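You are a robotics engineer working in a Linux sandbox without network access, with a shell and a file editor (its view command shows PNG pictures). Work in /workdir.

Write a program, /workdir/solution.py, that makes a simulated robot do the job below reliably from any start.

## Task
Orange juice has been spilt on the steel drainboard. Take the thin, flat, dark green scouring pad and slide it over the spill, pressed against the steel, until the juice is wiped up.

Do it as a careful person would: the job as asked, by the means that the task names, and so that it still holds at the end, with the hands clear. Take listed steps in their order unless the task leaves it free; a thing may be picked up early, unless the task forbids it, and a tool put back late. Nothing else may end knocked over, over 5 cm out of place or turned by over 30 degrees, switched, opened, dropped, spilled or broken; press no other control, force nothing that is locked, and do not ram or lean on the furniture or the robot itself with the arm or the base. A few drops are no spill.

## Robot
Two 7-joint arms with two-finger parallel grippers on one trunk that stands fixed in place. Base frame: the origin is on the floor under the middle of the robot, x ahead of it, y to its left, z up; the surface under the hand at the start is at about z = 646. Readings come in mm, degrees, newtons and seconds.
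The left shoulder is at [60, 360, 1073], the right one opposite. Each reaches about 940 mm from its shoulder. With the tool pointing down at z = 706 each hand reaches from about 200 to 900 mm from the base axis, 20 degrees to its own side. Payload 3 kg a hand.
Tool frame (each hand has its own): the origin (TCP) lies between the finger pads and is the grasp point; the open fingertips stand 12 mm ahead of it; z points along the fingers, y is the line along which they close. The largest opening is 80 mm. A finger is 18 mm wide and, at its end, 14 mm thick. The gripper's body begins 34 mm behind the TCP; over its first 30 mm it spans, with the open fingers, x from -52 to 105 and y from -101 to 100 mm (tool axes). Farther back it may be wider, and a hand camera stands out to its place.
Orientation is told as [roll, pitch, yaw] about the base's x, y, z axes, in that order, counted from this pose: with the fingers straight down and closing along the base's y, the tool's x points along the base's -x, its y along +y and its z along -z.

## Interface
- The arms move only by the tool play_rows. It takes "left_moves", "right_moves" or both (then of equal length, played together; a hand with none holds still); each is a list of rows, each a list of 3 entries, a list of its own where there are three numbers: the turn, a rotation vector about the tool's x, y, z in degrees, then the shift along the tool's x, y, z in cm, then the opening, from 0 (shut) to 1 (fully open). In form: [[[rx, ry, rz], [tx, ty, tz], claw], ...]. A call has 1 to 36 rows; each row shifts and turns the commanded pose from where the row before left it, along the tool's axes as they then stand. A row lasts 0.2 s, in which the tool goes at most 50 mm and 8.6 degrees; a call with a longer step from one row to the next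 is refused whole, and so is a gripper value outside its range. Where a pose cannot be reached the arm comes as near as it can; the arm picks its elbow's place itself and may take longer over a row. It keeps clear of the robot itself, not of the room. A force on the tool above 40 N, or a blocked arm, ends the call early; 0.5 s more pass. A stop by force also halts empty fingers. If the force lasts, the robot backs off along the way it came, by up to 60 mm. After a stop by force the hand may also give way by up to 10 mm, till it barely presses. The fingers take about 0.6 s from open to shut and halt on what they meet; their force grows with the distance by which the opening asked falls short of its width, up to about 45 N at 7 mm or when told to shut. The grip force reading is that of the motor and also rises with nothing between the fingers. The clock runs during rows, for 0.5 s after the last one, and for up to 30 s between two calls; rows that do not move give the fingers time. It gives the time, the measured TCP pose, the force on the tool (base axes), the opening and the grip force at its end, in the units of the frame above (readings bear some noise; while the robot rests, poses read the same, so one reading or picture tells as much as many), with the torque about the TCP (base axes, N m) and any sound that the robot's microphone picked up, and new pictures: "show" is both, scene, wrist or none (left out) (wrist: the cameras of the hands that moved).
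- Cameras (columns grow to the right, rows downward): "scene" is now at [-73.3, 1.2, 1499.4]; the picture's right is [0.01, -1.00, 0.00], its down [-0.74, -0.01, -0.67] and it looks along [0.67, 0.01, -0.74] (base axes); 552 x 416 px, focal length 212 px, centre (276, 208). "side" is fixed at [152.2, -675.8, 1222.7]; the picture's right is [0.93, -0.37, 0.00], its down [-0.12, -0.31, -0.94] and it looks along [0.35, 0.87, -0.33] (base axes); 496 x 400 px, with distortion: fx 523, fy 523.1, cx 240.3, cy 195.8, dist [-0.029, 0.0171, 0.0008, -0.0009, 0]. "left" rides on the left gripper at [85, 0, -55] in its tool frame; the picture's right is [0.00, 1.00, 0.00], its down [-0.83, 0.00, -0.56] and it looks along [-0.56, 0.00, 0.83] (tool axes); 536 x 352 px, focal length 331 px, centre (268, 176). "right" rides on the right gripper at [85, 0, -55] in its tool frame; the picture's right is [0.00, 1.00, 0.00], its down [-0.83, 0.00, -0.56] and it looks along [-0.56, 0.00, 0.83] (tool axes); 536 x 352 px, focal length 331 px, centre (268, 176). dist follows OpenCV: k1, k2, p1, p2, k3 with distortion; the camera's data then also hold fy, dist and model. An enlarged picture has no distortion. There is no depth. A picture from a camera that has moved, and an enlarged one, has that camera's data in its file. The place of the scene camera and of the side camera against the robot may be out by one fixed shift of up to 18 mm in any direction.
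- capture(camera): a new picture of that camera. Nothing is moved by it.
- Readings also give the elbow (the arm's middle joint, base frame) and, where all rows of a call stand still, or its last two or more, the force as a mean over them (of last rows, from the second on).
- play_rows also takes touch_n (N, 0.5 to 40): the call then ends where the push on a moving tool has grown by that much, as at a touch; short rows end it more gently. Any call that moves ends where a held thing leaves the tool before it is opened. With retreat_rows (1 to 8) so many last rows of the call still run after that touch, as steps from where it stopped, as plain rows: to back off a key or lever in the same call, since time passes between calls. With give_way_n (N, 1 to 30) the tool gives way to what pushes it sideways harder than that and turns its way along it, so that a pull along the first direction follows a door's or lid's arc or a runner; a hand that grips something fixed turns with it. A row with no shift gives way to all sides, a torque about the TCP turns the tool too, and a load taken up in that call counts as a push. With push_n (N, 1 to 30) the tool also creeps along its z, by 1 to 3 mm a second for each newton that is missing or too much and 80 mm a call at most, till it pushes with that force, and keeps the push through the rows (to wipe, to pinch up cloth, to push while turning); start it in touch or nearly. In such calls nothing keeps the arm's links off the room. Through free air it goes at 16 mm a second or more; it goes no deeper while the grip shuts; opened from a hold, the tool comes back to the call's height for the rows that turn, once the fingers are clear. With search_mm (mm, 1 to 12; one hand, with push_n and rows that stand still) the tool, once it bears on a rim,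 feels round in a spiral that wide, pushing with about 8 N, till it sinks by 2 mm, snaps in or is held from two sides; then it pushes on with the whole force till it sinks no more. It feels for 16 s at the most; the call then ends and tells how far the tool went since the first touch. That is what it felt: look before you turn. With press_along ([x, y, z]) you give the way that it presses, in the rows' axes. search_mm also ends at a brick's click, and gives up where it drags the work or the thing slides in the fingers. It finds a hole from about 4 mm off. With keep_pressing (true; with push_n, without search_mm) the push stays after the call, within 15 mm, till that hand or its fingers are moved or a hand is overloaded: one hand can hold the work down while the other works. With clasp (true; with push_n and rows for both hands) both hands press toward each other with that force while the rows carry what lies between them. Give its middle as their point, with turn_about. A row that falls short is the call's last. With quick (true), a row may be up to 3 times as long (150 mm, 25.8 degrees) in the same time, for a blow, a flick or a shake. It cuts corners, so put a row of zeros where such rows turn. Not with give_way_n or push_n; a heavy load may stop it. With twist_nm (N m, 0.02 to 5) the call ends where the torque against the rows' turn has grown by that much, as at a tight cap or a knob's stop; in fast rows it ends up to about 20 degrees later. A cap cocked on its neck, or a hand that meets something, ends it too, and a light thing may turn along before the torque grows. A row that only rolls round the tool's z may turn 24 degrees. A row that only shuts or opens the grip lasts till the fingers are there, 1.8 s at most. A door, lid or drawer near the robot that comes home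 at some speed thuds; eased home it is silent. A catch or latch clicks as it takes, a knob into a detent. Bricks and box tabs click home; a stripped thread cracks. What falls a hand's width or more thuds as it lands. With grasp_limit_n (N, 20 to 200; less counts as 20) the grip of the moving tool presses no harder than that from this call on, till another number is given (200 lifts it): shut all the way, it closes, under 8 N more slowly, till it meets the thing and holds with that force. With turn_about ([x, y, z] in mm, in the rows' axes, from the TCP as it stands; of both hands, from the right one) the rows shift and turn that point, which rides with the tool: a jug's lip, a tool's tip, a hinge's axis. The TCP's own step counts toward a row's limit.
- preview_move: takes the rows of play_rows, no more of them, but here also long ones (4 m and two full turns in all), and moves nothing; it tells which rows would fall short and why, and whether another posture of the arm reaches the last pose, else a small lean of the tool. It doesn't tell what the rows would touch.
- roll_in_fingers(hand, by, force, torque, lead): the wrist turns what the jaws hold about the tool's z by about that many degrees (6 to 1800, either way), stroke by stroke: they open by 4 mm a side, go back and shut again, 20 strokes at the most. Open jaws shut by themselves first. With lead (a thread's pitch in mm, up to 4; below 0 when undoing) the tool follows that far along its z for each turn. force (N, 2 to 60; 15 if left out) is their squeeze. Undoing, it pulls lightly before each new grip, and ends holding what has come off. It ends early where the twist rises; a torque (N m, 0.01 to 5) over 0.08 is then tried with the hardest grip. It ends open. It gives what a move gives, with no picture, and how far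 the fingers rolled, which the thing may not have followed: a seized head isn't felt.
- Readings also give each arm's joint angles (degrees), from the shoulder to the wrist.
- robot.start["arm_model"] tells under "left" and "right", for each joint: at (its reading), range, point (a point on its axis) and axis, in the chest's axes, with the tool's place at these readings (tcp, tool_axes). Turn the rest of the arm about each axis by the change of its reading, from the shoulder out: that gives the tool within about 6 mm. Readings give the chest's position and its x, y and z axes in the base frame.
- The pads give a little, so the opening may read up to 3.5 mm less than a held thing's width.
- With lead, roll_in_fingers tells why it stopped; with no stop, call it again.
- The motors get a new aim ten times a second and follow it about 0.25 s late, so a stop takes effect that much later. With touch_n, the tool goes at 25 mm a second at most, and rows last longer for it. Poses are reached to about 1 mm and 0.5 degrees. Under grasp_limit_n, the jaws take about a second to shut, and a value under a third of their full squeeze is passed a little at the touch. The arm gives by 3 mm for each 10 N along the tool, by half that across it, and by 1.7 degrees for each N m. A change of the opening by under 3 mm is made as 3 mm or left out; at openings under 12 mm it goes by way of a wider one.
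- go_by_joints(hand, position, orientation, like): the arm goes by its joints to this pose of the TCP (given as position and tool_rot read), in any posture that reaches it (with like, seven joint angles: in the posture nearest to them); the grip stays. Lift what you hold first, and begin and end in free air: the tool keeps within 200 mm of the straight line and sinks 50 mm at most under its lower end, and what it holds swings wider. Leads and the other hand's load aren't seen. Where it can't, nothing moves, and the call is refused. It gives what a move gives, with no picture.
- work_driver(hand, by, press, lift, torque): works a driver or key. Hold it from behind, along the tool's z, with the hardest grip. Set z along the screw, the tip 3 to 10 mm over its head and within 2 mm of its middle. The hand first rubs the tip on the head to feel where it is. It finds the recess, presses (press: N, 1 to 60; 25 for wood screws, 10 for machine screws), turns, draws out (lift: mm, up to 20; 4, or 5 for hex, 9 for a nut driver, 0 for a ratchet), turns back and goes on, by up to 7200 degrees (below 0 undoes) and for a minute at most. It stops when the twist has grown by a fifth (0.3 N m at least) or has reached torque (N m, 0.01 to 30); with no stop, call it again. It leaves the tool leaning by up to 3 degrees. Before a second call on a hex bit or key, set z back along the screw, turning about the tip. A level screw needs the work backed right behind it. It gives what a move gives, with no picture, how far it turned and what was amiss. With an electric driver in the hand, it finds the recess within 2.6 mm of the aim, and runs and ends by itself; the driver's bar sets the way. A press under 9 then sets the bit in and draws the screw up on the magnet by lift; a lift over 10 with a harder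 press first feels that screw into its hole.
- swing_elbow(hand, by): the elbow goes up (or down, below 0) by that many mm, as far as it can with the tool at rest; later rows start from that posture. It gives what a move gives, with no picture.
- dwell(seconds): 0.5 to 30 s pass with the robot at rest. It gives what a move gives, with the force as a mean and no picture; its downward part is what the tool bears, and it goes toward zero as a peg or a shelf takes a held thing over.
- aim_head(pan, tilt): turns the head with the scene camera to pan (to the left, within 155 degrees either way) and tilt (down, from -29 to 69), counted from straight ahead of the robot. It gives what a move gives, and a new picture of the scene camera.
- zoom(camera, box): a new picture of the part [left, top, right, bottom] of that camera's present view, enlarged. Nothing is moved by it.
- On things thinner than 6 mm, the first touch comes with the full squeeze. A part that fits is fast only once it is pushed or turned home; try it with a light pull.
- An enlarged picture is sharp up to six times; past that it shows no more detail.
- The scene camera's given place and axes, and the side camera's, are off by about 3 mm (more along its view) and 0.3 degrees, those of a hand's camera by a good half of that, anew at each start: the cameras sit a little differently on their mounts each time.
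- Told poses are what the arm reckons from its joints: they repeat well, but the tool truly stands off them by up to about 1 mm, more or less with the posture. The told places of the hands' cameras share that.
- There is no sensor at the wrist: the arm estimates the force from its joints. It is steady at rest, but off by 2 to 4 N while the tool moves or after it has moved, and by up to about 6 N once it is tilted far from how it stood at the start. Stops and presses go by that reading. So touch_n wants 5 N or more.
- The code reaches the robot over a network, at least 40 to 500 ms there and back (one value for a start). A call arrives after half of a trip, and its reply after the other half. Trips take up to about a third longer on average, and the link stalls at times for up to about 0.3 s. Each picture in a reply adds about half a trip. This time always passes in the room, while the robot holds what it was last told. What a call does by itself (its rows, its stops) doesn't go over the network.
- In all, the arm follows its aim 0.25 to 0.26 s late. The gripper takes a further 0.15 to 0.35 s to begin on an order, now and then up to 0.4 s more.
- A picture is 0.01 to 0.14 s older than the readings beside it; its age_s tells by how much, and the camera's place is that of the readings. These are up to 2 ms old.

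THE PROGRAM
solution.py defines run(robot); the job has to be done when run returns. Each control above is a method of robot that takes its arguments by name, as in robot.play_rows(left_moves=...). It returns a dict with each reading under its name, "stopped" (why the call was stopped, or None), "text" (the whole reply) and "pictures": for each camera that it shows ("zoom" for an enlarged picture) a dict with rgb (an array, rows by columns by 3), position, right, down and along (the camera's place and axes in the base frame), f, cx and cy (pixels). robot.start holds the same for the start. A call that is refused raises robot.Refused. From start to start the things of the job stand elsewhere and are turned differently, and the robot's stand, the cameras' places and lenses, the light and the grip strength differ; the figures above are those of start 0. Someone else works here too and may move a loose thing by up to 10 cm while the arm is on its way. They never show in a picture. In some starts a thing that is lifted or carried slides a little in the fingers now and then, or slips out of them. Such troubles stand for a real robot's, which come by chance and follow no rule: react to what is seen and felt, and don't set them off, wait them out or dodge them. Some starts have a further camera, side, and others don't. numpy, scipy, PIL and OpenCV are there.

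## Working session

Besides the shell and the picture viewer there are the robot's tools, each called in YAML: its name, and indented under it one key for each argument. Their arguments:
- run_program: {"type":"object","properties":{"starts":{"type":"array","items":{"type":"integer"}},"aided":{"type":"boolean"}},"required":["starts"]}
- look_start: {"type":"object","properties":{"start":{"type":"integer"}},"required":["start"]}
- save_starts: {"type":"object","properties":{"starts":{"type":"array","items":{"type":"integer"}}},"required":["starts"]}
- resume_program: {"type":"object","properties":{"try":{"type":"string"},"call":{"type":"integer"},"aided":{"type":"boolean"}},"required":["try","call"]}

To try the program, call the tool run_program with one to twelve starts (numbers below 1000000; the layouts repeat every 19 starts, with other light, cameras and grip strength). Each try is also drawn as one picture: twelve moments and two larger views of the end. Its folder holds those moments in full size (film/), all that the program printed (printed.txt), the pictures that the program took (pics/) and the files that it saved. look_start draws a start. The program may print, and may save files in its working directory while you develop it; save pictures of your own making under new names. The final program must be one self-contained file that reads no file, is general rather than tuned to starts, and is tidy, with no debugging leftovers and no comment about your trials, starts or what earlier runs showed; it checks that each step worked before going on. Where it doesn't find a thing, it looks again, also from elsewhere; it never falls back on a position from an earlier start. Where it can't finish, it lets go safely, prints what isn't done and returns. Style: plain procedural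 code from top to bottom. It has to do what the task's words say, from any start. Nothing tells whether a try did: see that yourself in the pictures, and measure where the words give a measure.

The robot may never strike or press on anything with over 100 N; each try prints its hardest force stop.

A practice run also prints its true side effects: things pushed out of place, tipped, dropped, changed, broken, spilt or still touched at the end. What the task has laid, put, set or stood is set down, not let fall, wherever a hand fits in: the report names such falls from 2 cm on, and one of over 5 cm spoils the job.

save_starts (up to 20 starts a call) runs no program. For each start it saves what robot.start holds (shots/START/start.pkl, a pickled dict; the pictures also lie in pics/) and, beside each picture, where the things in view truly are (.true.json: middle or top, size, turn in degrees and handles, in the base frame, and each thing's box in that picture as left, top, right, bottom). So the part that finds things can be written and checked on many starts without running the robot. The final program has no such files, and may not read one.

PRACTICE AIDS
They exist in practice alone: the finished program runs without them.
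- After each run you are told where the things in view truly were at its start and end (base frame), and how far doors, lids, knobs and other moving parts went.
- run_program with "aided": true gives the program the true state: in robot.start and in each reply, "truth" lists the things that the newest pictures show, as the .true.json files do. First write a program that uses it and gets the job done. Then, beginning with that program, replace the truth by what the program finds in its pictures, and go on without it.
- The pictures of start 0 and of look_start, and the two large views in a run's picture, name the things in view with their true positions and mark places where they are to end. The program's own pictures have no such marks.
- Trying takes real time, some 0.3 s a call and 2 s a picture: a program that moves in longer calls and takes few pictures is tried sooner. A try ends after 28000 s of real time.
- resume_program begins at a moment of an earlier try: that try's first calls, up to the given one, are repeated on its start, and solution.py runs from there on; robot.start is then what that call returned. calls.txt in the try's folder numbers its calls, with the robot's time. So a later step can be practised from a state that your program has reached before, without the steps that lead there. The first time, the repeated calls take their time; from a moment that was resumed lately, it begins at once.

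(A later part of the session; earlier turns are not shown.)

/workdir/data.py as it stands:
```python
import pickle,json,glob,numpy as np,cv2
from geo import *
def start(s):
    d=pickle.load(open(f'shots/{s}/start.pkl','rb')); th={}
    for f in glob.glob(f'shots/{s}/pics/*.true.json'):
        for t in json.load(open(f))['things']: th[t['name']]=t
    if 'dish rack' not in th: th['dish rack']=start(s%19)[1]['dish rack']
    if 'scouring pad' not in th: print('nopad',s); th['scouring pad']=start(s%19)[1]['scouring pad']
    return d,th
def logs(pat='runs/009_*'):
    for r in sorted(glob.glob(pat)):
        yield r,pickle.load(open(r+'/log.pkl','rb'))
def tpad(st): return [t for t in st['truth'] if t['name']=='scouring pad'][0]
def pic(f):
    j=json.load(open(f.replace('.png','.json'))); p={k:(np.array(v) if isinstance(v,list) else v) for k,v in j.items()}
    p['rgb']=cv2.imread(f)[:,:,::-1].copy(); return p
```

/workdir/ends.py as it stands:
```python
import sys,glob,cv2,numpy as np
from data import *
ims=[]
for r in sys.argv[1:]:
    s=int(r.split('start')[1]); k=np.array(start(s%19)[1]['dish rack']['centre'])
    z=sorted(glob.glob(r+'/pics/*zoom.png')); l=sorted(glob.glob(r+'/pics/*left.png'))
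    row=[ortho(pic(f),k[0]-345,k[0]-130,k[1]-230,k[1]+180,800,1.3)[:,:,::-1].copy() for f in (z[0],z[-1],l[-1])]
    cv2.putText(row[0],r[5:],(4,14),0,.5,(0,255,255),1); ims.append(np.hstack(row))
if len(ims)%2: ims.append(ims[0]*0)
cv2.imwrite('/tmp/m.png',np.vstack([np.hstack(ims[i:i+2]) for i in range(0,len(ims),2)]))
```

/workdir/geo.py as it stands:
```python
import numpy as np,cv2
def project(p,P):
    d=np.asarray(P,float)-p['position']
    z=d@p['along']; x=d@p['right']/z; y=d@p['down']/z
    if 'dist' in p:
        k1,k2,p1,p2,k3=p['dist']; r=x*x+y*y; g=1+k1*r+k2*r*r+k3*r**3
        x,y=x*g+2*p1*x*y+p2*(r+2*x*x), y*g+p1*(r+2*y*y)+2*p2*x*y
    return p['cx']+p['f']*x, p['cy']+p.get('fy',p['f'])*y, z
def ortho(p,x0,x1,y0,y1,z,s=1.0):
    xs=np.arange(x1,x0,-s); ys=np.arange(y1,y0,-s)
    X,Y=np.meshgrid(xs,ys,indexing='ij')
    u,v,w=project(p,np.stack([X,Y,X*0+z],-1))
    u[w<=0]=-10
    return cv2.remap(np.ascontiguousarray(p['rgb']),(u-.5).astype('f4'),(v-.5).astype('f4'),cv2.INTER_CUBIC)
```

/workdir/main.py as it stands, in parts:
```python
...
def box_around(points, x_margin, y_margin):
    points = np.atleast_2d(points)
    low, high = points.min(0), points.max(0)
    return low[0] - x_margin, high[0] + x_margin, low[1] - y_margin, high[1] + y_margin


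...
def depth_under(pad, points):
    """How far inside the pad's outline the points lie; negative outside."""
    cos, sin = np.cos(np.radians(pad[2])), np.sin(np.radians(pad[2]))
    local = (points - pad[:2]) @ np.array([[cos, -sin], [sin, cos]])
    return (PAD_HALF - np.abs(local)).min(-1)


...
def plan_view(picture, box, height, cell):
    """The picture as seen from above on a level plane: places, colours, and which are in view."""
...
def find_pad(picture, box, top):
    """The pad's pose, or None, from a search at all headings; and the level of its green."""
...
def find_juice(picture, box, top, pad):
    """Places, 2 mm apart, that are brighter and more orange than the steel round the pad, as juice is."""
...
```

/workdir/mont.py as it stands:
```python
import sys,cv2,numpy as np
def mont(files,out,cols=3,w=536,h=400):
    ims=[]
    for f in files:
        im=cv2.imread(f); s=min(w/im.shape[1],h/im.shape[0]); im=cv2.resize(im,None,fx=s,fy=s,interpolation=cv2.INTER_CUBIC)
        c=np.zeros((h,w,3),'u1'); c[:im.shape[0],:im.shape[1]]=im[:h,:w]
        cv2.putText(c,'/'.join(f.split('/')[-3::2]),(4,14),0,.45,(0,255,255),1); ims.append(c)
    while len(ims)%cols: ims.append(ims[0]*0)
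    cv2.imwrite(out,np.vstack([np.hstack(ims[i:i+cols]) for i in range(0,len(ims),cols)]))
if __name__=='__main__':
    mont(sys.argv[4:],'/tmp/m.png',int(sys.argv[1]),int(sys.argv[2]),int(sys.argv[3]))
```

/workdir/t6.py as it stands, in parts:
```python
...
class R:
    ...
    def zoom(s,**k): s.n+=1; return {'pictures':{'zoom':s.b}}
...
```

run_program:
  starts: [190,1901,3802,5703,7604,9505,11406,13307,15208,17109]

```text
start 190: the program ran to its end; ended at 137 s after 58 calls; force stops 0; side effects: none; picture: runs/015_start190/film.png
truly, at the start (base frame, mm): scouring pad middle [461.0, 25.0, 805.0], turned -95.0 degrees; vacuum flask middle [623.0, 109.0, 967.0], turned 153.0 degrees; cup peg middle [542.0, 98.0, 886.0], turned -90.0 degrees; small bowl middle [599.0, -122.0, 901.0], turned -91.0 degrees; deep plate middle [661.0, -95.0, 941.0], turned -86.0 degrees; water temperature dial middle [737.0, -142.0, 1160.0], turned to -15.0 degrees (shut -55.0, open 55.0); heater spout middle [720.0, -317.0, 940.0], turned to 0.0 degrees (shut 0.0, open 16.0); deep plate middle [700.0, -94.0, 943.0], turned -87.0 degrees; flask cap middle [630.0, 53.0, 849.0], turned -90.0 degrees; food tub middle [690.0, 81.0, 898.0], turned -90.0 degrees; lid middle [776.0, -253.0, 928.0], turned -70.0 degrees; dish rack middle [670.0, -18.0, 903.0], turned -90.0 degrees; drip tray spout middle [652.0, -210.0, 805.0], turned to -0.0 degrees (shut -30.0, open 30.0); washing-up liquid bottle middle [776.0, -253.0, 866.0], turned -70.0 degrees; bottle brush middle [751.0, 142.0, 914.0], turned -22.0 degrees; drip tray middle [660.0, -20.0, 817.0], turned -90.0 degrees
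truly, at the end (base frame, mm): scouring pad middle [438.0, 21.0, 805.0], turned -95.0 degrees; cup peg middle [542.0, 98.0, 886.0], turned -90.0 degrees; vacuum flask middle [623.0, 109.0, 967.0], turned 153.0 degrees; small bowl middle [599.0, -122.0, 901.0], turned -91.0 degrees; deep plate middle [661.0, -95.0, 941.0], turned -86.0 degrees; flask cap middle [630.0, 53.0, 849.0], turned -90.0 degrees; dish rack middle [670.0, -18.0, 903.0], turned -90.0 degrees; food tub middle [690.0, 81.0, 898.0], turned -90.0 degrees; deep plate middle [700.0, -94.0, 943.0], turned -87.0 degrees; drip tray middle [660.0, -20.0, 817.0], turned -90.0 degrees; heater spout middle [720.0, -317.0, 940.0], turned to 0.0 degrees (shut 0.0, open 16.0); water temperature dial middle [737.0, -142.0, 1160.0], turned to -15.0 degrees (shut -55.0, open 55.0); bottle brush middle [751.0, 142.0, 914.0], turned -22.0 degrees; top sink drawer middle [514.0, -20.0, 666.0], slid to 0.0 (shut 0.0, open 340.0); hot water lever middle [732.0, -252.0, 1171.0], turned to 0.0 degrees (shut 0.0, open 80.0); drip tray spout middle [652.0, -210.0, 805.0], turned to -0.0 degrees (shut -30.0, open 30.0)
truly, parts that move: water temperature dial turns from -55 (shut) to 55 (open) degrees: -15 at the start, -15 to -15 on the way, -15 at the end; heater spout turns from 0 (shut) to 16 (open) degrees: 0 at the start, 0 to 0 on the way, 0 at the end; drip tray spout turns from -30 (shut) to 30 (open) degrees: -0 at the start, -0 to -0 on the way, -0 at the end; hot water lever turns from 0 (shut) to 80 (open) degrees: 0 at the start, 0 to 0 on the way, 0 at the end; water stop valve turns from 0 (shut) to 90 (open) degrees: 90 at the start, 90 to 90 on the way, 90 at the end; top sink drawer slides from 0 (shut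) to 340 (open) mm: 0 at the start, 0 to 0 on the way, 0 at the end; right burner knob turns from 0 (shut) to 150 (open) degrees: 0 at the start, 0 to 0 on the way, 0 at the end; middle sink drawer slides from 0 (shut) to 340 (open) mm: 0 at the start, 0 to 0 on the way, 0 at the end
Done: the juice is wiped up, the pad lies beside the place and the hands are clear.

start 1901: the program ran to its end; ended at 166 s after 60 calls; force stops 0; side effects: none; picture: runs/015_start1901/film.png
truly, at the start (base frame, mm): scouring pad middle [479.0, 140.0, 805.0], turned -66.0 degrees; heater spout middle [770.0, -217.0, 940.0], turned to 0.0 degrees (shut 0.0, open 16.0); vacuum flask middle [673.0, 209.0, 967.0], turned 153.0 degrees; cup peg middle [592.0, 198.0, 886.0], turned -90.0 degrees; lid middle [826.0, -153.0, 928.0], turned -70.0 degrees; small bowl middle [649.0, -22.0, 901.0], turned -91.0 degrees; deep plate middle [711.0, 5.0, 941.0], turned -86.0 degrees; water temperature dial middle [787.0, -42.0, 1160.0], turned to -15.0 degrees (shut -55.0, open 55.0); deep plate middle [750.0, 6.0, 943.0], turned -87.0 degrees; food tub middle [740.0, 181.0, 898.0], turned -90.0 degrees; washing-up liquid bottle middle [826.0, -153.0, 866.0], turned -70.0 degrees; drip tray spout middle [702.0, -110.0, 805.0], turned to -0.0 degrees (shut -30.0, open 30.0); flask cap middle [680.0, 153.0, 849.0], turned -90.0 degrees; bottle brush middle [801.0, 242.0, 914.0], turned -22.0 degrees; spray trigger middle [900.0, 300.0, 1056.0], turned to -0.0 degrees (shut 0.0, open 24.0); dish rack middle [720.0, 82.0, 903.0], turned -90.0 degrees
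truly, at the end (base frame, mm): scouring pad middle [492.0, 132.0, 805.0], turned -66.0 degrees; cup peg middle [592.0, 198.0, 886.0], turned -90.0 degrees; vacuum flask middle [673.0, 209.0, 967.0], turned 153.0 degrees; small bowl middle [649.0, -22.0, 901.0], turned -91.0 degrees; flask cap middle [680.0, 153.0, 849.0], turned -90.0 degrees; deep plate middle [711.0, 5.0, 941.0], turned -86.0 degrees; dish rack middle [720.0, 82.0, 903.0], turned -90.0 degrees; food tub middle [740.0, 181.0, 898.0], turned -90.0 degrees; deep plate middle [750.0, 6.0, 943.0], turned -87.0 degrees; drip tray middle [710.0, 80.0, 817.0], turned -90.0 degrees; bottle brush middle [801.0, 242.0, 914.0], turned -22.0 degrees; water temperature dial middle [787.0, -42.0, 1160.0], turned to -15.0 degrees (shut -55.0, open 55.0); top sink drawer middle [564.0, 80.0, 666.0], slid to 0.0 (shut 0.0, open 340.0); sponge middle [520.0, -785.0, 816.0]; drip tray spout middle [702.0, -110.0, 805.0], turned to -0.0 degrees (shut -30.0, open 30.0)
truly, parts that move: heater spout turns from 0 (shut) to 16 (open) degrees: 0 at the start, 0 to 0 on the way, 0 at the end; water temperature dial turns from -55 (shut) to 55 (open) degrees: -15 at the start, -15 to -15 on the way, -15 at the end; drip tray spout turns from -30 (shut) to 30 (open) degrees: -0 at the start, -0 to -0 on the way, -0 at the end; spray trigger turns from 0 (shut) to 24 (open) degrees: -0 at the start, -0 to -0 on the way, -0 at the end; cold water lever turns from 0 (shut) to 80 (open) degrees: 0 at the start, 0 to 0 on the way, 0 at the end; hot water lever turns from 0 (shut) to 80 (open) degrees: 0 at the start, 0 to 0 on the way, 0 at the end; top sink drawer slides from 0 (shut) to 340 (open) mm: 0 at the start, 0 to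 0 on the way, 0 at the end; right burner knob turns from 0 (shut) to 150 (open) degrees: 0 at the start, 0 to 0 on the way, 0 at the end
Done: the juice is wiped up, the pad lies beside the place and the hands are clear.

start 3802: the program ran to its end; ended at 148 s after 60 calls; force stops 0; side effects: none; picture: runs/015_start3802/film.png
truly, at the start (base frame, mm): scouring pad middle [428.0, 105.0, 805.0], turned 76.0 degrees; deep plate middle [661.0, -45.0, 941.0], turned -86.0 degrees; hot water lever middle [732.0, -202.0, 1171.0], turned to 0.0 degrees (shut 0.0, open 80.0); water temperature dial middle [737.0, -92.0, 1160.0], turned to -15.0 degrees (shut -55.0, open 55.0); small bowl middle [599.0, -72.0, 901.0], turned -91.0 degrees; deep plate middle [700.0, -44.0, 943.0], turned -87.0 degrees; vacuum flask middle [623.0, 159.0, 967.0], turned 153.0 degrees; heater spout middle [720.0, -267.0, 940.0], turned to 0.0 degrees (shut 0.0, open 16.0); lid middle [776.0, -203.0, 928.0], turned -70.0 degrees; cup peg middle [542.0, 148.0, 886.0], turned -90.0 degrees; drip tray spout middle [652.0, -160.0, 805.0], turned to -0.0 degrees (shut -30.0, open 30.0); washing-up liquid bottle middle [776.0, -203.0, 866.0], turned -70.0 degrees; dish rack middle [670.0, 32.0, 903.0], turned -90.0 degrees; food tub middle [690.0, 131.0, 898.0], turned -90.0 degrees; water stop valve middle [822.0, -380.0, 1055.0], turned to 90.0 degrees (shut 0.0, open 90.0); bottle brush middle [751.0, 192.0, 914.0], turned -22.0 degrees
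truly, at the end (base frame, mm): scouring pad middle [437.0, 100.0, 805.0], turned 76.0 degrees; cup peg middle [542.0, 148.0, 886.0], turned -90.0 degrees; vacuum flask middle [623.0, 159.0, 967.0], turned 153.0 degrees; small bowl middle [599.0, -72.0, 901.0], turned -91.0 degrees; flask cap middle [630.0, 103.0, 849.0], turned -90.0 degrees; deep plate middle [661.0, -45.0, 941.0], turned -86.0 degrees; dish rack middle [670.0, 32.0, 903.0], turned -90.0 degrees; food tub middle [690.0, 131.0, 898.0], turned -90.0 degrees; deep plate middle [700.0, -44.0, 943.0], turned -87.0 degrees; drip tray middle [660.0, 30.0, 817.0], turned -90.0 degrees; bottle brush middle [751.0, 192.0, 914.0], turned -22.0 degrees; water temperature dial middle [737.0, -92.0, 1160.0], turned to -15.0 degrees (shut -55.0, open 55.0); heater spout middle [720.0, -267.0, 940.0], turned to 0.0 degrees (shut 0.0, open 16.0); top sink drawer middle [514.0, 30.0, 666.0], slid to 0.0 (shut 0.0, open 340.0); cold water lever middle [810.0, -570.0, 1046.0], turned to 0.0 degrees (shut 0.0, open 80.0)
truly, parts that move: hot water lever turns from 0 (shut) to 80 (open) degrees: 0 at the start, 0 to 0 on the way, 0 at the end; water temperature dial turns from -55 (shut) to 55 (open) degrees: -15 at the start, -15 to -15 on the way, -15 at the end; heater spout turns from 0 (shut) to 16 (open) degrees: 0 at the start, 0 to 0 on the way, 0 at the end; drip tray spout turns from -30 (shut) to 30 (open) degrees: -0 at the start, -0 to -0 on the way, -0 at the end; water stop valve turns from 0 (shut) to 90 (open) degrees: 90 at the start, 90 to 90 on the way, 90 at the end; cold water lever turns from 0 (shut) to 80 (open) degrees: 0 at the start, 0 to 0 on the way, 0 at the end; top sink drawer slides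 from 0 (shut) to 340 (open) mm: 0 at the start, 0 to 0 on the way, 0 at the end; right burner knob turns from 0 (shut) to 150 (open) degrees: 0 at the start, 0 to 0 on the way, 0 at the end
Done: the juice is wiped up, the pad lies beside the place and the hands are clear.

start 5703: the program ran to its end; ended at 144 s after 58 calls; force stops 0; side effects: none; picture: runs/015_start5703/film.png
truly, at the start (base frame, mm): scouring pad middle [465.0, 69.0, 805.0], turned -88.0 degrees; vacuum flask middle [623.0, 159.0, 967.0], turned 153.0 degrees; cup peg middle [542.0, 148.0, 886.0], turned -90.0 degrees; water temperature dial middle [737.0, -92.0, 1160.0], turned to -15.0 degrees (shut -55.0, open 55.0); food tub middle [690.0, 131.0, 898.0], turned -90.0 degrees; heater spout middle [720.0, -267.0, 940.0], turned to 0.0 degrees (shut 0.0, open 16.0); flask cap middle [630.0, 103.0, 849.0], turned -90.0 degrees; deep plate middle [661.0, -45.0, 941.0], turned -86.0 degrees; bottle brush middle [751.0, 192.0, 914.0], turned -22.0 degrees; small bowl middle [599.0, -72.0, 901.0], turned -91.0 degrees; deep plate middle [700.0, -44.0, 943.0], turned -87.0 degrees; lid middle [776.0, -203.0, 928.0], turned -70.0 degrees; dish rack middle [670.0, 32.0, 903.0], turned -90.0 degrees; spray bottle middle [850.0, 206.0, 988.0], turned -90.0 degrees; heater gas cock middle [835.0, -300.0, 980.0], turned to 90.0 degrees (shut 0.0, open 90.0); water stop valve middle [822.0, -380.0, 1055.0], turned to 90.0 degrees (shut 0.0, open 90.0)
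truly, at the end (base frame, mm): scouring pad middle [438.0, 66.0, 805.0], turned -88.0 degrees; cup peg middle [542.0, 148.0, 886.0], turned -90.0 degrees; vacuum flask middle [623.0, 159.0, 967.0], turned 153.0 degrees; small bowl middle [599.0, -72.0, 901.0], turned -91.0 degrees; deep plate middle [661.0, -45.0, 941.0], turned -86.0 degrees; flask cap middle [630.0, 103.0, 849.0], turned -90.0 degrees; dish rack middle [670.0, 32.0, 903.0], turned -90.0 degrees; food tub middle [690.0, 131.0, 898.0], turned -90.0 degrees; deep plate middle [700.0, -44.0, 943.0], turned -87.0 degrees; drip tray middle [660.0, 30.0, 817.0], turned -90.0 degrees; water temperature dial middle [737.0, -92.0, 1160.0], turned to -15.0 degrees (shut -55.0, open 55.0); bottle brush middle [751.0, 192.0, 914.0], turned -22.0 degrees; top sink drawer middle [514.0, 30.0, 666.0], slid to 0.0 (shut 0.0, open 340.0); heater spout middle [720.0, -267.0, 940.0], turned to 0.0 degrees (shut 0.0, open 16.0); drip tray spout middle [652.0, -160.0, 805.0], turned to -0.0 degrees (shut -30.0, open 30.0); cold water lever middle [810.0, -570.0, 1046.0], turned to 0.0 degrees (shut 0.0, open 80.0)
truly, parts that move: water temperature dial turns from -55 (shut) to 55 (open) degrees: -15 at the start, -15 to -15 on the way, -15 at the end; heater spout turns from 0 (shut) to 16 (open) degrees: 0 at the start, 0 to 0 on the way, 0 at the end; heater gas cock turns from 0 (shut) to 90 (open) degrees: 90 at the start, 90 to 90 on the way, 90 at the end; water stop valve turns from 0 (shut) to 90 (open) degrees: 90 at the start, 90 to 90 on the way, 90 at the end; drip tray spout turns from -30 (shut) to 30 (open) degrees: -0 at the start, -0 to -0 on the way, -0 at the end; cold water lever turns from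 0 (shut) to 80 (open) degrees: 0 at the start, 0 to 0 on the way, 0 at the end; hot water lever turns from 0 (shut) to 80 (open) degrees: 0 at the start, 0 to 0 on the way, 0 at the end; top sink drawer slides from 0 (shut) to 340 (open) mm: 0 at the start, 0 to 0 on the way, 0 at the end
Done: the juice is wiped up, the pad lies beside the place and the hands are clear.

start 7604: the program ran to its end; ended at 176 s after 70 calls; force stops 0; side effects: none; picture: runs/015_start7604/film.png
truly, at the start (base frame, mm): scouring pad middle [468.0, 71.0, 805.0], turned -180.0 degrees; vacuum flask middle [673.0, 159.0, 967.0], turned 153.0 degrees; small bowl middle [649.0, -72.0, 901.0], turned -91.0 degrees; cup peg middle [592.0, 148.0, 886.0], turned -90.0 degrees; deep plate middle [711.0, -45.0, 941.0], turned -86.0 degrees; drip tray spout middle [702.0, -160.0, 805.0], turned to -0.0 degrees (shut -30.0, open 30.0); heater spout middle [770.0, -267.0, 940.0], turned to 0.0 degrees (shut 0.0, open 16.0); deep plate middle [750.0, -44.0, 943.0], turned -87.0 degrees; food tub middle [740.0, 131.0, 898.0], turned -90.0 degrees; flask cap middle [680.0, 103.0, 849.0], turned -90.0 degrees; dish rack middle [720.0, 32.0, 903.0], turned -90.0 degrees; bottle brush middle [801.0, 192.0, 914.0], turned -22.0 degrees; drip tray middle [710.0, 30.0, 817.0], turned -90.0 degrees; washing-up liquid bottle middle [826.0, -203.0, 866.0], turned -70.0 degrees; spray trigger middle [900.0, 250.0, 1056.0], turned to -0.0 degrees (shut 0.0, open 24.0); spray bottle middle [900.0, 206.0, 988.0], turned -90.0 degrees
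truly, at the end (base frame, mm): scouring pad middle [488.0, 74.0, 805.0], turned -177.0 degrees; cup peg middle [592.0, 148.0, 886.0], turned -90.0 degrees; vacuum flask middle [673.0, 159.0, 967.0], turned 153.0 degrees; small bowl middle [649.0, -72.0, 901.0], turned -91.0 degrees; deep plate middle [711.0, -45.0, 941.0], turned -86.0 degrees; flask cap middle [680.0, 103.0, 849.0], turned -90.0 degrees; dish rack middle [720.0, 32.0, 903.0], turned -90.0 degrees; food tub middle [740.0, 131.0, 898.0], turned -90.0 degrees; deep plate middle [750.0, -44.0, 943.0], turned -87.0 degrees; drip tray middle [710.0, 30.0, 817.0], turned -90.0 degrees; water temperature dial middle [787.0, -92.0, 1160.0], turned to -15.0 degrees (shut -55.0, open 55.0); bottle brush middle [801.0, 192.0, 914.0], turned -22.0 degrees; top sink drawer middle [564.0, 30.0, 666.0], slid to 0.0 (shut 0.0, open 340.0); drip tray spout middle [702.0, -160.0, 805.0], turned to -0.0 degrees (shut -30.0, open 30.0)
truly, parts that move: drip tray spout turns from -30 (shut) to 30 (open) degrees: -0 at the start, -0 to -0 on the way, -0 at the end; heater spout turns from 0 (shut) to 16 (open) degrees: 0 at the start, 0 to 0 on the way, 0 at the end; spray trigger turns from 0 (shut) to 24 (open) degrees: -0 at the start, -0 to -0 on the way, -0 at the end; top sink drawer slides from 0 (shut) to 340 (open) mm: 0 at the start, 0 to 0 on the way, 0 at the end; water temperature dial turns from -55 (shut) to 55 (open) degrees: -15 at the start, -15 to -15 on the way, -15 at the end; hot water lever turns from 0 (shut) to 80 (open) degrees: 0 at the start, 0 to 0 on the way, 0 at the end; right burner knob turns from 0 (shut) to 150 (open) degrees: 0 at the start, 0 to 0 on the way, 0 at the end; middle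 sink drawer slides from 0 (shut) to 340 (open) mm: 0 at the start, 0 to 0 on the way, 0 at the end
The pad is not where it was seen; looking again.
Done: the juice is wiped up, the pad lies beside the place and the hands are clear.

start 9505: the program ran to its end; ended at 176 s after 64 calls; force stops 0; side effects: none; picture: runs/015_start9505/film.png
truly, at the start (base frame, mm): scouring pad middle [498.0, 74.0, 805.0], turned 98.0 degrees; vacuum flask middle [673.0, 159.0, 967.0], turned 153.0 degrees; small bowl middle [649.0, -72.0, 901.0], turned -91.0 degrees; heater spout middle [770.0, -267.0, 940.0], turned to 0.0 degrees (shut 0.0, open 16.0); cup peg middle [592.0, 148.0, 886.0], turned -90.0 degrees; deep plate middle [711.0, -45.0, 941.0], turned -86.0 degrees; food tub middle [740.0, 131.0, 898.0], turned -90.0 degrees; drip tray spout middle [702.0, -160.0, 805.0], turned to -0.0 degrees (shut -30.0, open 30.0); deep plate middle [750.0, -44.0, 943.0], turned -87.0 degrees; hot water lever middle [782.0, -202.0, 1171.0], turned to 0.0 degrees (shut 0.0, open 80.0); bottle brush middle [801.0, 192.0, 914.0], turned -22.0 degrees; flask cap middle [680.0, 103.0, 849.0], turned -90.0 degrees; water temperature dial middle [787.0, -92.0, 1160.0], turned to -15.0 degrees (shut -55.0, open 55.0); washing-up liquid bottle middle [826.0, -203.0, 866.0], turned -70.0 degrees; spray bottle middle [900.0, 206.0, 988.0], turned -90.0 degrees; dish rack middle [720.0, 32.0, 903.0], turned -90.0 degrees
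truly, at the end (base frame, mm): scouring pad middle [488.0, 70.0, 805.0], turned 98.0 degrees; cup peg middle [592.0, 148.0, 886.0], turned -90.0 degrees; vacuum flask middle [673.0, 159.0, 967.0], turned 153.0 degrees; small bowl middle [649.0, -72.0, 901.0], turned -91.0 degrees; deep plate middle [711.0, -45.0, 941.0], turned -86.0 degrees; flask cap middle [680.0, 103.0, 849.0], turned -90.0 degrees; dish rack middle [720.0, 32.0, 903.0], turned -90.0 degrees; food tub middle [740.0, 131.0, 898.0], turned -90.0 degrees; deep plate middle [750.0, -44.0, 943.0], turned -87.0 degrees; drip tray middle [710.0, 30.0, 817.0], turned -90.0 degrees; water temperature dial middle [787.0, -92.0, 1160.0], turned to -15.0 degrees (shut -55.0, open 55.0); bottle brush middle [801.0, 192.0, 914.0], turned -22.0 degrees; top sink drawer middle [564.0, 30.0, 666.0], slid to 0.0 (shut 0.0, open 340.0); drip tray spout middle [702.0, -160.0, 805.0], turned to -0.0 degrees (shut -30.0, open 30.0)
truly, parts that move: heater spout turns from 0 (shut) to 16 (open) degrees: 0 at the start, 0 to 0 on the way, 0 at the end; drip tray spout turns from -30 (shut) to 30 (open) degrees: -0 at the start, -0 to -0 on the way, -0 at the end; hot water lever turns from 0 (shut) to 80 (open) degrees: 0 at the start, 0 to 0 on the way, 0 at the end; water temperature dial turns from -55 (shut) to 55 (open) degrees: -15 at the start, -15 to -15 on the way, -15 at the end; top sink drawer slides from 0 (shut) to 340 (open) mm: 0 at the start, 0 to 0 on the way, 0 at the end; right burner knob turns from 0 (shut) to 150 (open) degrees: 0 at the start, 0 to 0 on the way, 0 at the end; middle sink drawer slides from 0 (shut) to 340 (open) mm: 0 at the start, 0 to 0 on the way, 0 at the end
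Done: the juice is wiped up, the pad lies beside the place and the hands are clear.

start 11406: the program ran to its end; ended at 150 s after 66 calls; force stops 0; side effects: none; picture: runs/015_start11406/film.png
truly, at the start (base frame, mm): scouring pad middle [522.0, 100.0, 805.0], turned 176.0 degrees; vacuum flask middle [723.0, 159.0, 967.0], turned 153.0 degrees; cup peg middle [642.0, 148.0, 886.0], turned -90.0 degrees; food tub middle [790.0, 131.0, 898.0], turned -90.0 degrees; small bowl middle [699.0, -72.0, 901.0], turned -91.0 degrees; flask cap middle [730.0, 103.0, 849.0], turned -90.0 degrees; bottle brush middle [851.0, 192.0, 914.0], turned -22.0 degrees; deep plate middle [761.0, -45.0, 941.0], turned -86.0 degrees; dish rack middle [770.0, 32.0, 903.0], turned -90.0 degrees; drip tray spout middle [752.0, -160.0, 805.0], turned to -0.0 degrees (shut -30.0, open 30.0); heater spout middle [820.0, -267.0, 940.0], turned to 0.0 degrees (shut 0.0, open 16.0); deep plate middle [800.0, -44.0, 943.0], turned -87.0 degrees; spray trigger middle [950.0, 250.0, 1056.0], turned to -0.0 degrees (shut 0.0, open 24.0); drip tray middle [760.0, 30.0, 817.0], turned -90.0 degrees; spray bottle middle [950.0, 206.0, 988.0], turned -90.0 degrees; hot water lever middle [832.0, -202.0, 1171.0], turned to 0.0 degrees (shut 0.0, open 80.0)
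truly, at the end (base frame, mm): scouring pad middle [537.0, 97.0, 805.0], turned 168.0 degrees; cup peg middle [642.0, 148.0, 886.0], turned -90.0 degrees; vacuum flask middle [723.0, 159.0, 967.0], turned 153.0 degrees; small bowl middle [699.0, -72.0, 901.0], turned -91.0 degrees; flask cap middle [730.0, 103.0, 849.0], turned -90.0 degrees; deep plate middle [761.0, -45.0, 941.0], turned -86.0 degrees; dish rack middle [770.0, 32.0, 903.0], turned -90.0 degrees; food tub middle [790.0, 131.0, 898.0], turned -90.0 degrees; deep plate middle [800.0, -44.0, 943.0], turned -87.0 degrees; drip tray middle [760.0, 30.0, 817.0], turned -90.0 degrees; bottle brush middle [851.0, 192.0, 914.0], turned -22.0 degrees; water temperature dial middle [837.0, -92.0, 1160.0], turned to -15.0 degrees (shut -55.0, open 55.0); top sink drawer middle [614.0, 30.0, 666.0], slid to 0.0 (shut 0.0, open 340.0)
truly, parts that move: drip tray spout turns from -30 (shut) to 30 (open) degrees: -0 at the start, -0 to -0 on the way, -0 at the end; heater spout turns from 0 (shut) to 16 (open) degrees: 0 at the start, 0 to 0 on the way, 0 at the end; spray trigger turns from 0 (shut) to 24 (open) degrees: -0 at the start, -0 to -0 on the way, -0 at the end; hot water lever turns from 0 (shut) to 80 (open) degrees: 0 at the start, 0 to 0 on the way, 0 at the end; water temperature dial turns from -55 (shut) to 55 (open) degrees: -15 at the start, -15 to -15 on the way, -15 at the end; top sink drawer slides from 0 (shut) to 340 (open) mm: 0 at the start, 0 to 0 on the way, 0 at the end; right burner knob turns from 0 (shut) to 150 (open) degrees: 0 at the start, 0 to 0 on the way, 0 at the end; middle sink drawer slides from 0 (shut) to 340 (open) mm: 0 at the start, 0 to 0 on the way, 0 at the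 end
The pad is not where it was seen; looking again.
Done: the juice is wiped up, the pad lies beside the place and the hands are clear.

start 13307: the program ran to its end; ended at 162 s after 60 calls; force stops 0; side effects: none; picture: runs/015_start13307/film.png
truly, at the start (base frame, mm): scouring pad middle [437.0, 89.0, 805.0], turned -128.0 degrees; vacuum flask middle [623.0, 160.0, 967.0], turned 153.0 degrees; cup peg middle [542.0, 148.0, 886.0], turned -90.0 degrees; food tub middle [690.0, 131.0, 898.0], turned -90.0 degrees; heater spout middle [720.0, -267.0, 940.0], turned to 0.0 degrees (shut 0.0, open 16.0); hot water lever middle [732.0, -202.0, 1171.0], turned to 0.0 degrees (shut 0.0, open 80.0); flask cap middle [630.0, 103.0, 849.0], turned -90.0 degrees; small bowl middle [599.0, -72.0, 901.0], turned -91.0 degrees; bottle brush middle [751.0, 192.0, 914.0], turned -22.0 degrees; dish rack middle [670.0, 32.0, 903.0], turned -90.0 degrees; deep plate middle [661.0, -45.0, 941.0], turned -86.0 degrees; lid middle [776.0, -202.0, 928.0], turned -70.0 degrees; water temperature dial middle [737.0, -92.0, 1160.0], turned to -15.0 degrees (shut -55.0, open 55.0); drip tray spout middle [652.0, -159.0, 805.0], turned to -0.0 degrees (shut -30.0, open 30.0); deep plate middle [700.0, -44.0, 943.0], turned -87.0 degrees; spray bottle middle [850.0, 206.0, 988.0], turned -90.0 degrees
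truly, at the end (base frame, mm): scouring pad middle [436.0, 85.0, 805.0], turned -128.0 degrees; cup peg middle [542.0, 148.0, 886.0], turned -90.0 degrees; vacuum flask middle [623.0, 160.0, 967.0], turned 153.0 degrees; small bowl middle [599.0, -72.0, 901.0], turned -91.0 degrees; flask cap middle [630.0, 103.0, 849.0], turned -90.0 degrees; deep plate middle [661.0, -45.0, 941.0], turned -86.0 degrees; dish rack middle [670.0, 32.0, 903.0], turned -90.0 degrees; food tub middle [690.0, 131.0, 898.0], turned -90.0 degrees; deep plate middle [700.0, -44.0, 943.0], turned -87.0 degrees; drip tray middle [660.0, 31.0, 817.0], turned -90.0 degrees; bottle brush middle [751.0, 192.0, 914.0], turned -22.0 degrees; water temperature dial middle [737.0, -92.0, 1160.0], turned to -15.0 degrees (shut -55.0, open 55.0); heater spout middle [720.0, -267.0, 940.0], turned to 0.0 degrees (shut 0.0, open 16.0); top sink drawer middle [514.0, 30.0, 666.0], slid to 0.0 (shut 0.0, open 340.0); cold water lever middle [810.0, -570.0, 1046.0], turned to 0.0 degrees (shut 0.0, open 80.0); drip tray spout middle [652.0, -159.0, 805.0], turned to -0.0 degrees (shut -30.0, open 30.0)
truly, parts that move: heater spout turns from 0 (shut) to 16 (open) degrees: 0 at the start, 0 to 0 on the way, 0 at the end; hot water lever turns from 0 (shut) to 80 (open) degrees: 0 at the start, 0 to 0 on the way, 0 at the end; water temperature dial turns from -55 (shut) to 55 (open) degrees: -15 at the start, -15 to -15 on the way, -15 at the end; drip tray spout turns from -30 (shut) to 30 (open) degrees: -0 at the start, -0 to -0 on the way, -0 at the end; water stop valve turns from 0 (shut) to 90 (open) degrees: 90 at the start, 90 to 90 on the way, 90 at the end; cold water lever turns from 0 (shut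) to 80 (open) degrees: 0 at the start, 0 to 0 on the way, 0 at the end; top sink drawer slides from 0 (shut) to 340 (open) mm: 0 at the start, 0 to 0 on the way, 0 at the end; right burner knob turns from 0 (shut) to 150 (open) degrees: 0 at the start, 0 to 0 on the way, 0 at the end
Done: the juice is wiped up, the pad lies beside the place and the hands are clear.

start 15208: the program ran to its end; ended at 1536 s after 461 calls; force stops 1, the hardest at 40 N; side effects: none; picture: runs/015_start15208/film.png
truly, at the start (base frame, mm): scouring pad middle [567.0, 130.0, 805.0], turned -108.0 degrees; cup peg middle [642.0, 198.0, 886.0], turned -90.0 degrees; vacuum flask middle [723.0, 209.0, 967.0], turned 153.0 degrees; heater spout middle [820.0, -217.0, 940.0], turned to 0.0 degrees (shut 0.0, open 16.0); small bowl middle [699.0, -22.0, 901.0], turned -91.0 degrees; hot water lever middle [832.0, -152.0, 1171.0], turned to 0.0 degrees (shut 0.0, open 80.0); deep plate middle [761.0, 5.0, 941.0], turned -86.0 degrees; drip tray spout middle [752.0, -110.0, 805.0], turned to -0.0 degrees (shut -30.0, open 30.0); deep plate middle [800.0, 6.0, 943.0], turned -87.0 degrees; flask cap middle [730.0, 153.0, 849.0], turned -90.0 degrees; food tub middle [790.0, 181.0, 898.0], turned -90.0 degrees; water temperature dial middle [837.0, -42.0, 1160.0], turned to -15.0 degrees (shut -55.0, open 55.0); washing-up liquid bottle middle [876.0, -153.0, 866.0], turned -70.0 degrees; bottle brush middle [851.0, 242.0, 914.0], turned -22.0 degrees; heater gas cock middle [935.0, -250.0, 980.0], turned to 90.0 degrees (shut 0.0, open 90.0); water stop valve middle [922.0, -330.0, 1055.0], turned to 90.0 degrees (shut 0.0, open 90.0)
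truly, at the end (base frame, mm): scouring pad middle [502.0, 129.0, 805.0], turned -96.0 degrees; cup peg middle [642.0, 198.0, 886.0], turned -90.0 degrees; vacuum flask middle [723.0, 209.0, 967.0], turned 153.0 degrees; small bowl middle [699.0, -22.0, 901.0], turned -91.0 degrees; deep plate middle [761.0, 5.0, 941.0], turned -86.0 degrees; flask cap middle [730.0, 153.0, 849.0], turned -90.0 degrees; dish rack middle [770.0, 82.0, 903.0], turned -90.0 degrees; food tub middle [790.0, 181.0, 898.0], turned -90.0 degrees; deep plate middle [800.0, 6.0, 943.0], turned -87.0 degrees; drip tray middle [760.0, 80.0, 817.0], turned -90.0 degrees; water temperature dial middle [837.0, -42.0, 1160.0], turned to -15.0 degrees (shut -55.0, open 55.0); bottle brush middle [851.0, 242.0, 914.0], turned -22.0 degrees; top sink drawer middle [614.0, 80.0, 666.0], slid to 0.0 (shut 0.0, open 340.0); drip tray spout middle [752.0, -110.0, 805.0], turned to -0.0 degrees (shut -30.0, open 30.0)
truly, parts that move: heater spout turns from 0 (shut) to 16 (open) degrees: 0 at the start, 0 to 0 on the way, 0 at the end; hot water lever turns from 0 (shut) to 80 (open) degrees: 0 at the start, 0 to 0 on the way, 0 at the end; drip tray spout turns from -30 (shut) to 30 (open) degrees: -0 at the start, -0 to -0 on the way, -0 at the end; water temperature dial turns from -55 (shut) to 55 (open) degrees: -15 at the start, -15 to -15 on the way, -15 at the end; heater gas cock turns from 0 (shut) to 90 (open) degrees: 90 at the start, 90 to 90 on the way, 90 at the end; water stop valve turns from 0 (shut) to 90 (open) degrees: 90 at the start, 90 to 90 on the way, 90 at the end; top sink drawer slides from 0 (shut) to 340 (open) mm: 0 at the start, 0 to 0 on the way, 0 at the end; right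 burner knob turns from 0 (shut) to 150 (open) degrees: 0 at the start, 0 to 0 on the way, 0 at the end
Not done, the juice is not known to be wiped up: 84% of the spill was wiped over, and about 4972 square mm of juice still show

start 17109: the program ran to its end; ended at 141 s after 64 calls; force stops 0; side effects: none; picture: runs/015_start17109/film.png
truly, at the start (base frame, mm): scouring pad middle [461.0, 79.0, 805.0], turned 83.0 degrees; vacuum flask middle [673.0, 159.0, 967.0], turned 153.0 degrees; cup peg middle [592.0, 148.0, 886.0], turned -90.0 degrees; food tub middle [740.0, 131.0, 898.0], turned -90.0 degrees; flask cap middle [680.0, 103.0, 849.0], turned -90.0 degrees; bottle brush middle [801.0, 192.0, 914.0], turned -22.0 degrees; dish rack middle [720.0, 32.0, 903.0], turned -90.0 degrees; small bowl middle [649.0, -72.0, 901.0], turned -91.0 degrees; hot water lever middle [782.0, -202.0, 1171.0], turned to 0.0 degrees (shut 0.0, open 80.0); deep plate middle [711.0, -45.0, 941.0], turned -86.0 degrees; heater spout middle [770.0, -267.0, 940.0], turned to 0.0 degrees (shut 0.0, open 16.0); water temperature dial middle [787.0, -92.0, 1160.0], turned to -15.0 degrees (shut -55.0, open 55.0); drip tray middle [710.0, 30.0, 817.0], turned -90.0 degrees; deep plate middle [750.0, -44.0, 943.0], turned -87.0 degrees; spray bottle middle [900.0, 206.0, 988.0], turned -90.0 degrees; drip tray spout middle [702.0, -160.0, 805.0], turned to -0.0 degrees (shut -30.0, open 30.0)
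truly, at the end (base frame, mm): scouring pad middle [484.0, 76.0, 805.0], turned 83.0 degrees; cup peg middle [592.0, 148.0, 886.0], turned -90.0 degrees; vacuum flask middle [673.0, 159.0, 967.0], turned 153.0 degrees; small bowl middle [649.0, -72.0, 901.0], turned -91.0 degrees; deep plate middle [711.0, -45.0, 941.0], turned -86.0 degrees; flask cap middle [680.0, 103.0, 849.0], turned -90.0 degrees; dish rack middle [720.0, 32.0, 903.0], turned -90.0 degrees; food tub middle [740.0, 131.0, 898.0], turned -90.0 degrees; deep plate middle [750.0, -44.0, 943.0], turned -87.0 degrees; drip tray middle [710.0, 30.0, 817.0], turned -90.0 degrees; water temperature dial middle [787.0, -92.0, 1160.0], turned to -15.0 degrees (shut -55.0, open 55.0); bottle brush middle [801.0, 192.0, 914.0], turned -22.0 degrees; top sink drawer middle [564.0, 30.0, 666.0], slid to 0.0 (shut 0.0, open 340.0); drip tray spout middle [702.0, -160.0, 805.0], turned to -0.0 degrees (shut -30.0, open 30.0)
truly, parts that move: hot water lever turns from 0 (shut) to 80 (open) degrees: 0 at the start, 0 to 0 on the way, 0 at the end; heater spout turns from 0 (shut) to 16 (open) degrees: 0 at the start, 0 to 0 on the way, 0 at the end; water temperature dial turns from -55 (shut) to 55 (open) degrees: -15 at the start, -15 to -15 on the way, -15 at the end; drip tray spout turns from -30 (shut) to 30 (open) degrees: -0 at the start, -0 to -0 on the way, -0 at the end; top sink drawer slides from 0 (shut) to 340 (open) mm: 0 at the start, 0 to 0 on the way, 0 at the end; right burner knob turns from 0 (shut) to 150 (open) degrees: 0 at the start, 0 to 0 on the way, 0 at the end; middle sink drawer slides from 0 (shut) to 340 (open) mm: 0 at the start, 0 to 0 on the way, 0 at the end
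The pad is not where it was seen; looking again.
Done: the juice is wiped up, the pad lies beside the place and the hands are clear.
```

```bash
cd /workdir && python3 ends.py runs/015_* && cp /tmp/m.png /tmp/ends.png; z=$(ls runs/015_start15208/pics/*zoom.png); python3 mont.py 3 480 360 $(ls runs/015_start15208/pics/*scene.png | tail -1) $(echo "$z" | head -1) $(echo "$z" | tail -1)
```

```text
(no output)
```

View /tmp/ends.png

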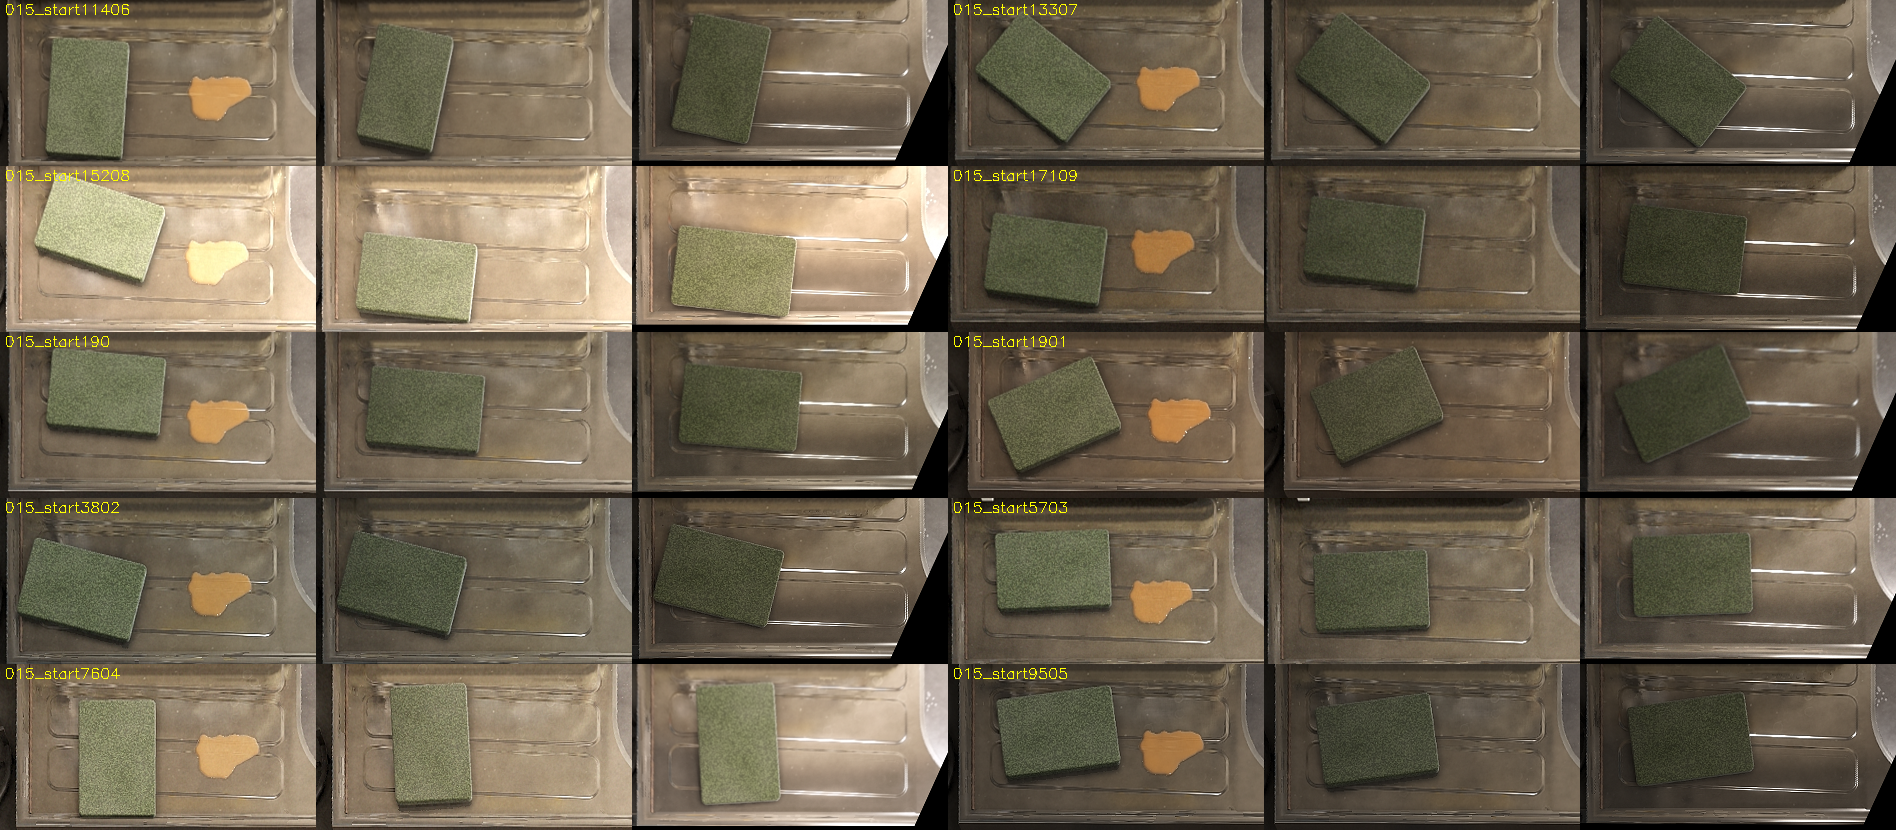

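View /tmp/m.png

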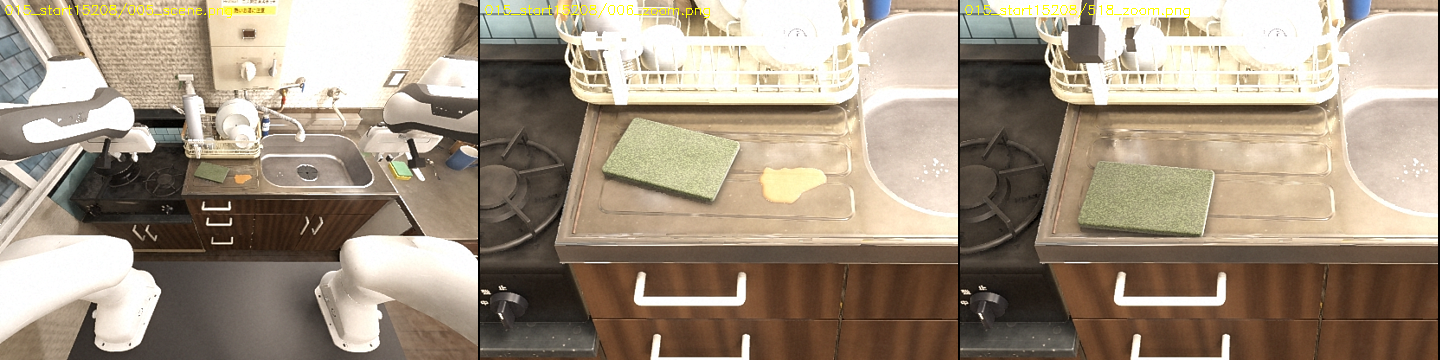

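```bash
cd /workdir && cat > t8.py <<'E'
from data import *
import main as M
np.set_printoptions(suppress=True,precision=2,linewidth=200)
r='runs/015_start15208'; k=np.array([770,82.]); z=sorted(glob.glob(r+'/pics/*zoom.png')); ims=[]
for f in [r+'/pics/005_scene.png',z[0],z[3],z[-1]]:
    p=pic(f); pad,_=M.find_pad(p,M.box_around(k+[-240,0],170,300),809)
    box=M.box_around(k+[-243,-20],110,220)
    j=M.find_juice(p,box,809,pad); pl,rgb,seen=M.plan_view(p,box,800,2.)
    q,c,sn=M.plan_view(p,M.box_around(pad[:2],130,130),800,4.); d=M.depth_under(pad,q); steel=np.median(c[sn&(d<0)&(d>-40)],0)
    m=np.zeros(pl.shape[:2],bool); ix=((j-pl[0,0])/2).round().astype(int); m[ix[:,0],ix[:,1]]=1
    q=pl-k; ins=(q[...,0]>-295)&(q[...,0]<-205)&(q[...,1]>-150)&(q[...,1]<-45)
    print(f[-13:],'steel',steel,'n',len(j),'true',m[ins].sum(),(m&ins).any() and np.median(rgb[m&ins],0),'false',(m&~ins).any() and np.percentile(rgb[m&~ins],[10,50,90],axis=0).round().tolist())
    o=rgb.copy(); o[m]=[0,0,255]
    ims.append(cv2.resize(np.vstack([rgb[::-1,::-1,::-1],o[::-1,::-1,::-1]]).astype('u1'),None,fx=1.6,fy=1.6))
cv2.imwrite('/tmp/m.png',np.hstack(ims))
E
python3 t8.py
```

```text
005_scene.png steel [118.67 100.32  78.83] n 986 true 986 [231.21 168.82 101.05] false False
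/006_zoom.png steel [188.25 163.7  135.21] n 2062 true 818 [254.11 244.08 180.1 ] false [[238.0, 212.0, 175.0], [248.0, 223.0, 191.0], [254.0, 233.0, 202.0]]
/097_zoom.png steel [175.76 152.7  124.38] n 1139 true 24 [238.31 212.77 178.07] false [[236.0, 210.0, 173.0], [246.0, 221.0, 188.0], [254.0, 231.0, 199.0]]
/518_zoom.png steel [174.48 151.29 123.49] n 1113 true 21 [237.06 212.06 176.49] false [[236.0, 210.0, 172.0], [246.0, 221.0, 188.0], [254.0, 230.0, 199.0]]
```

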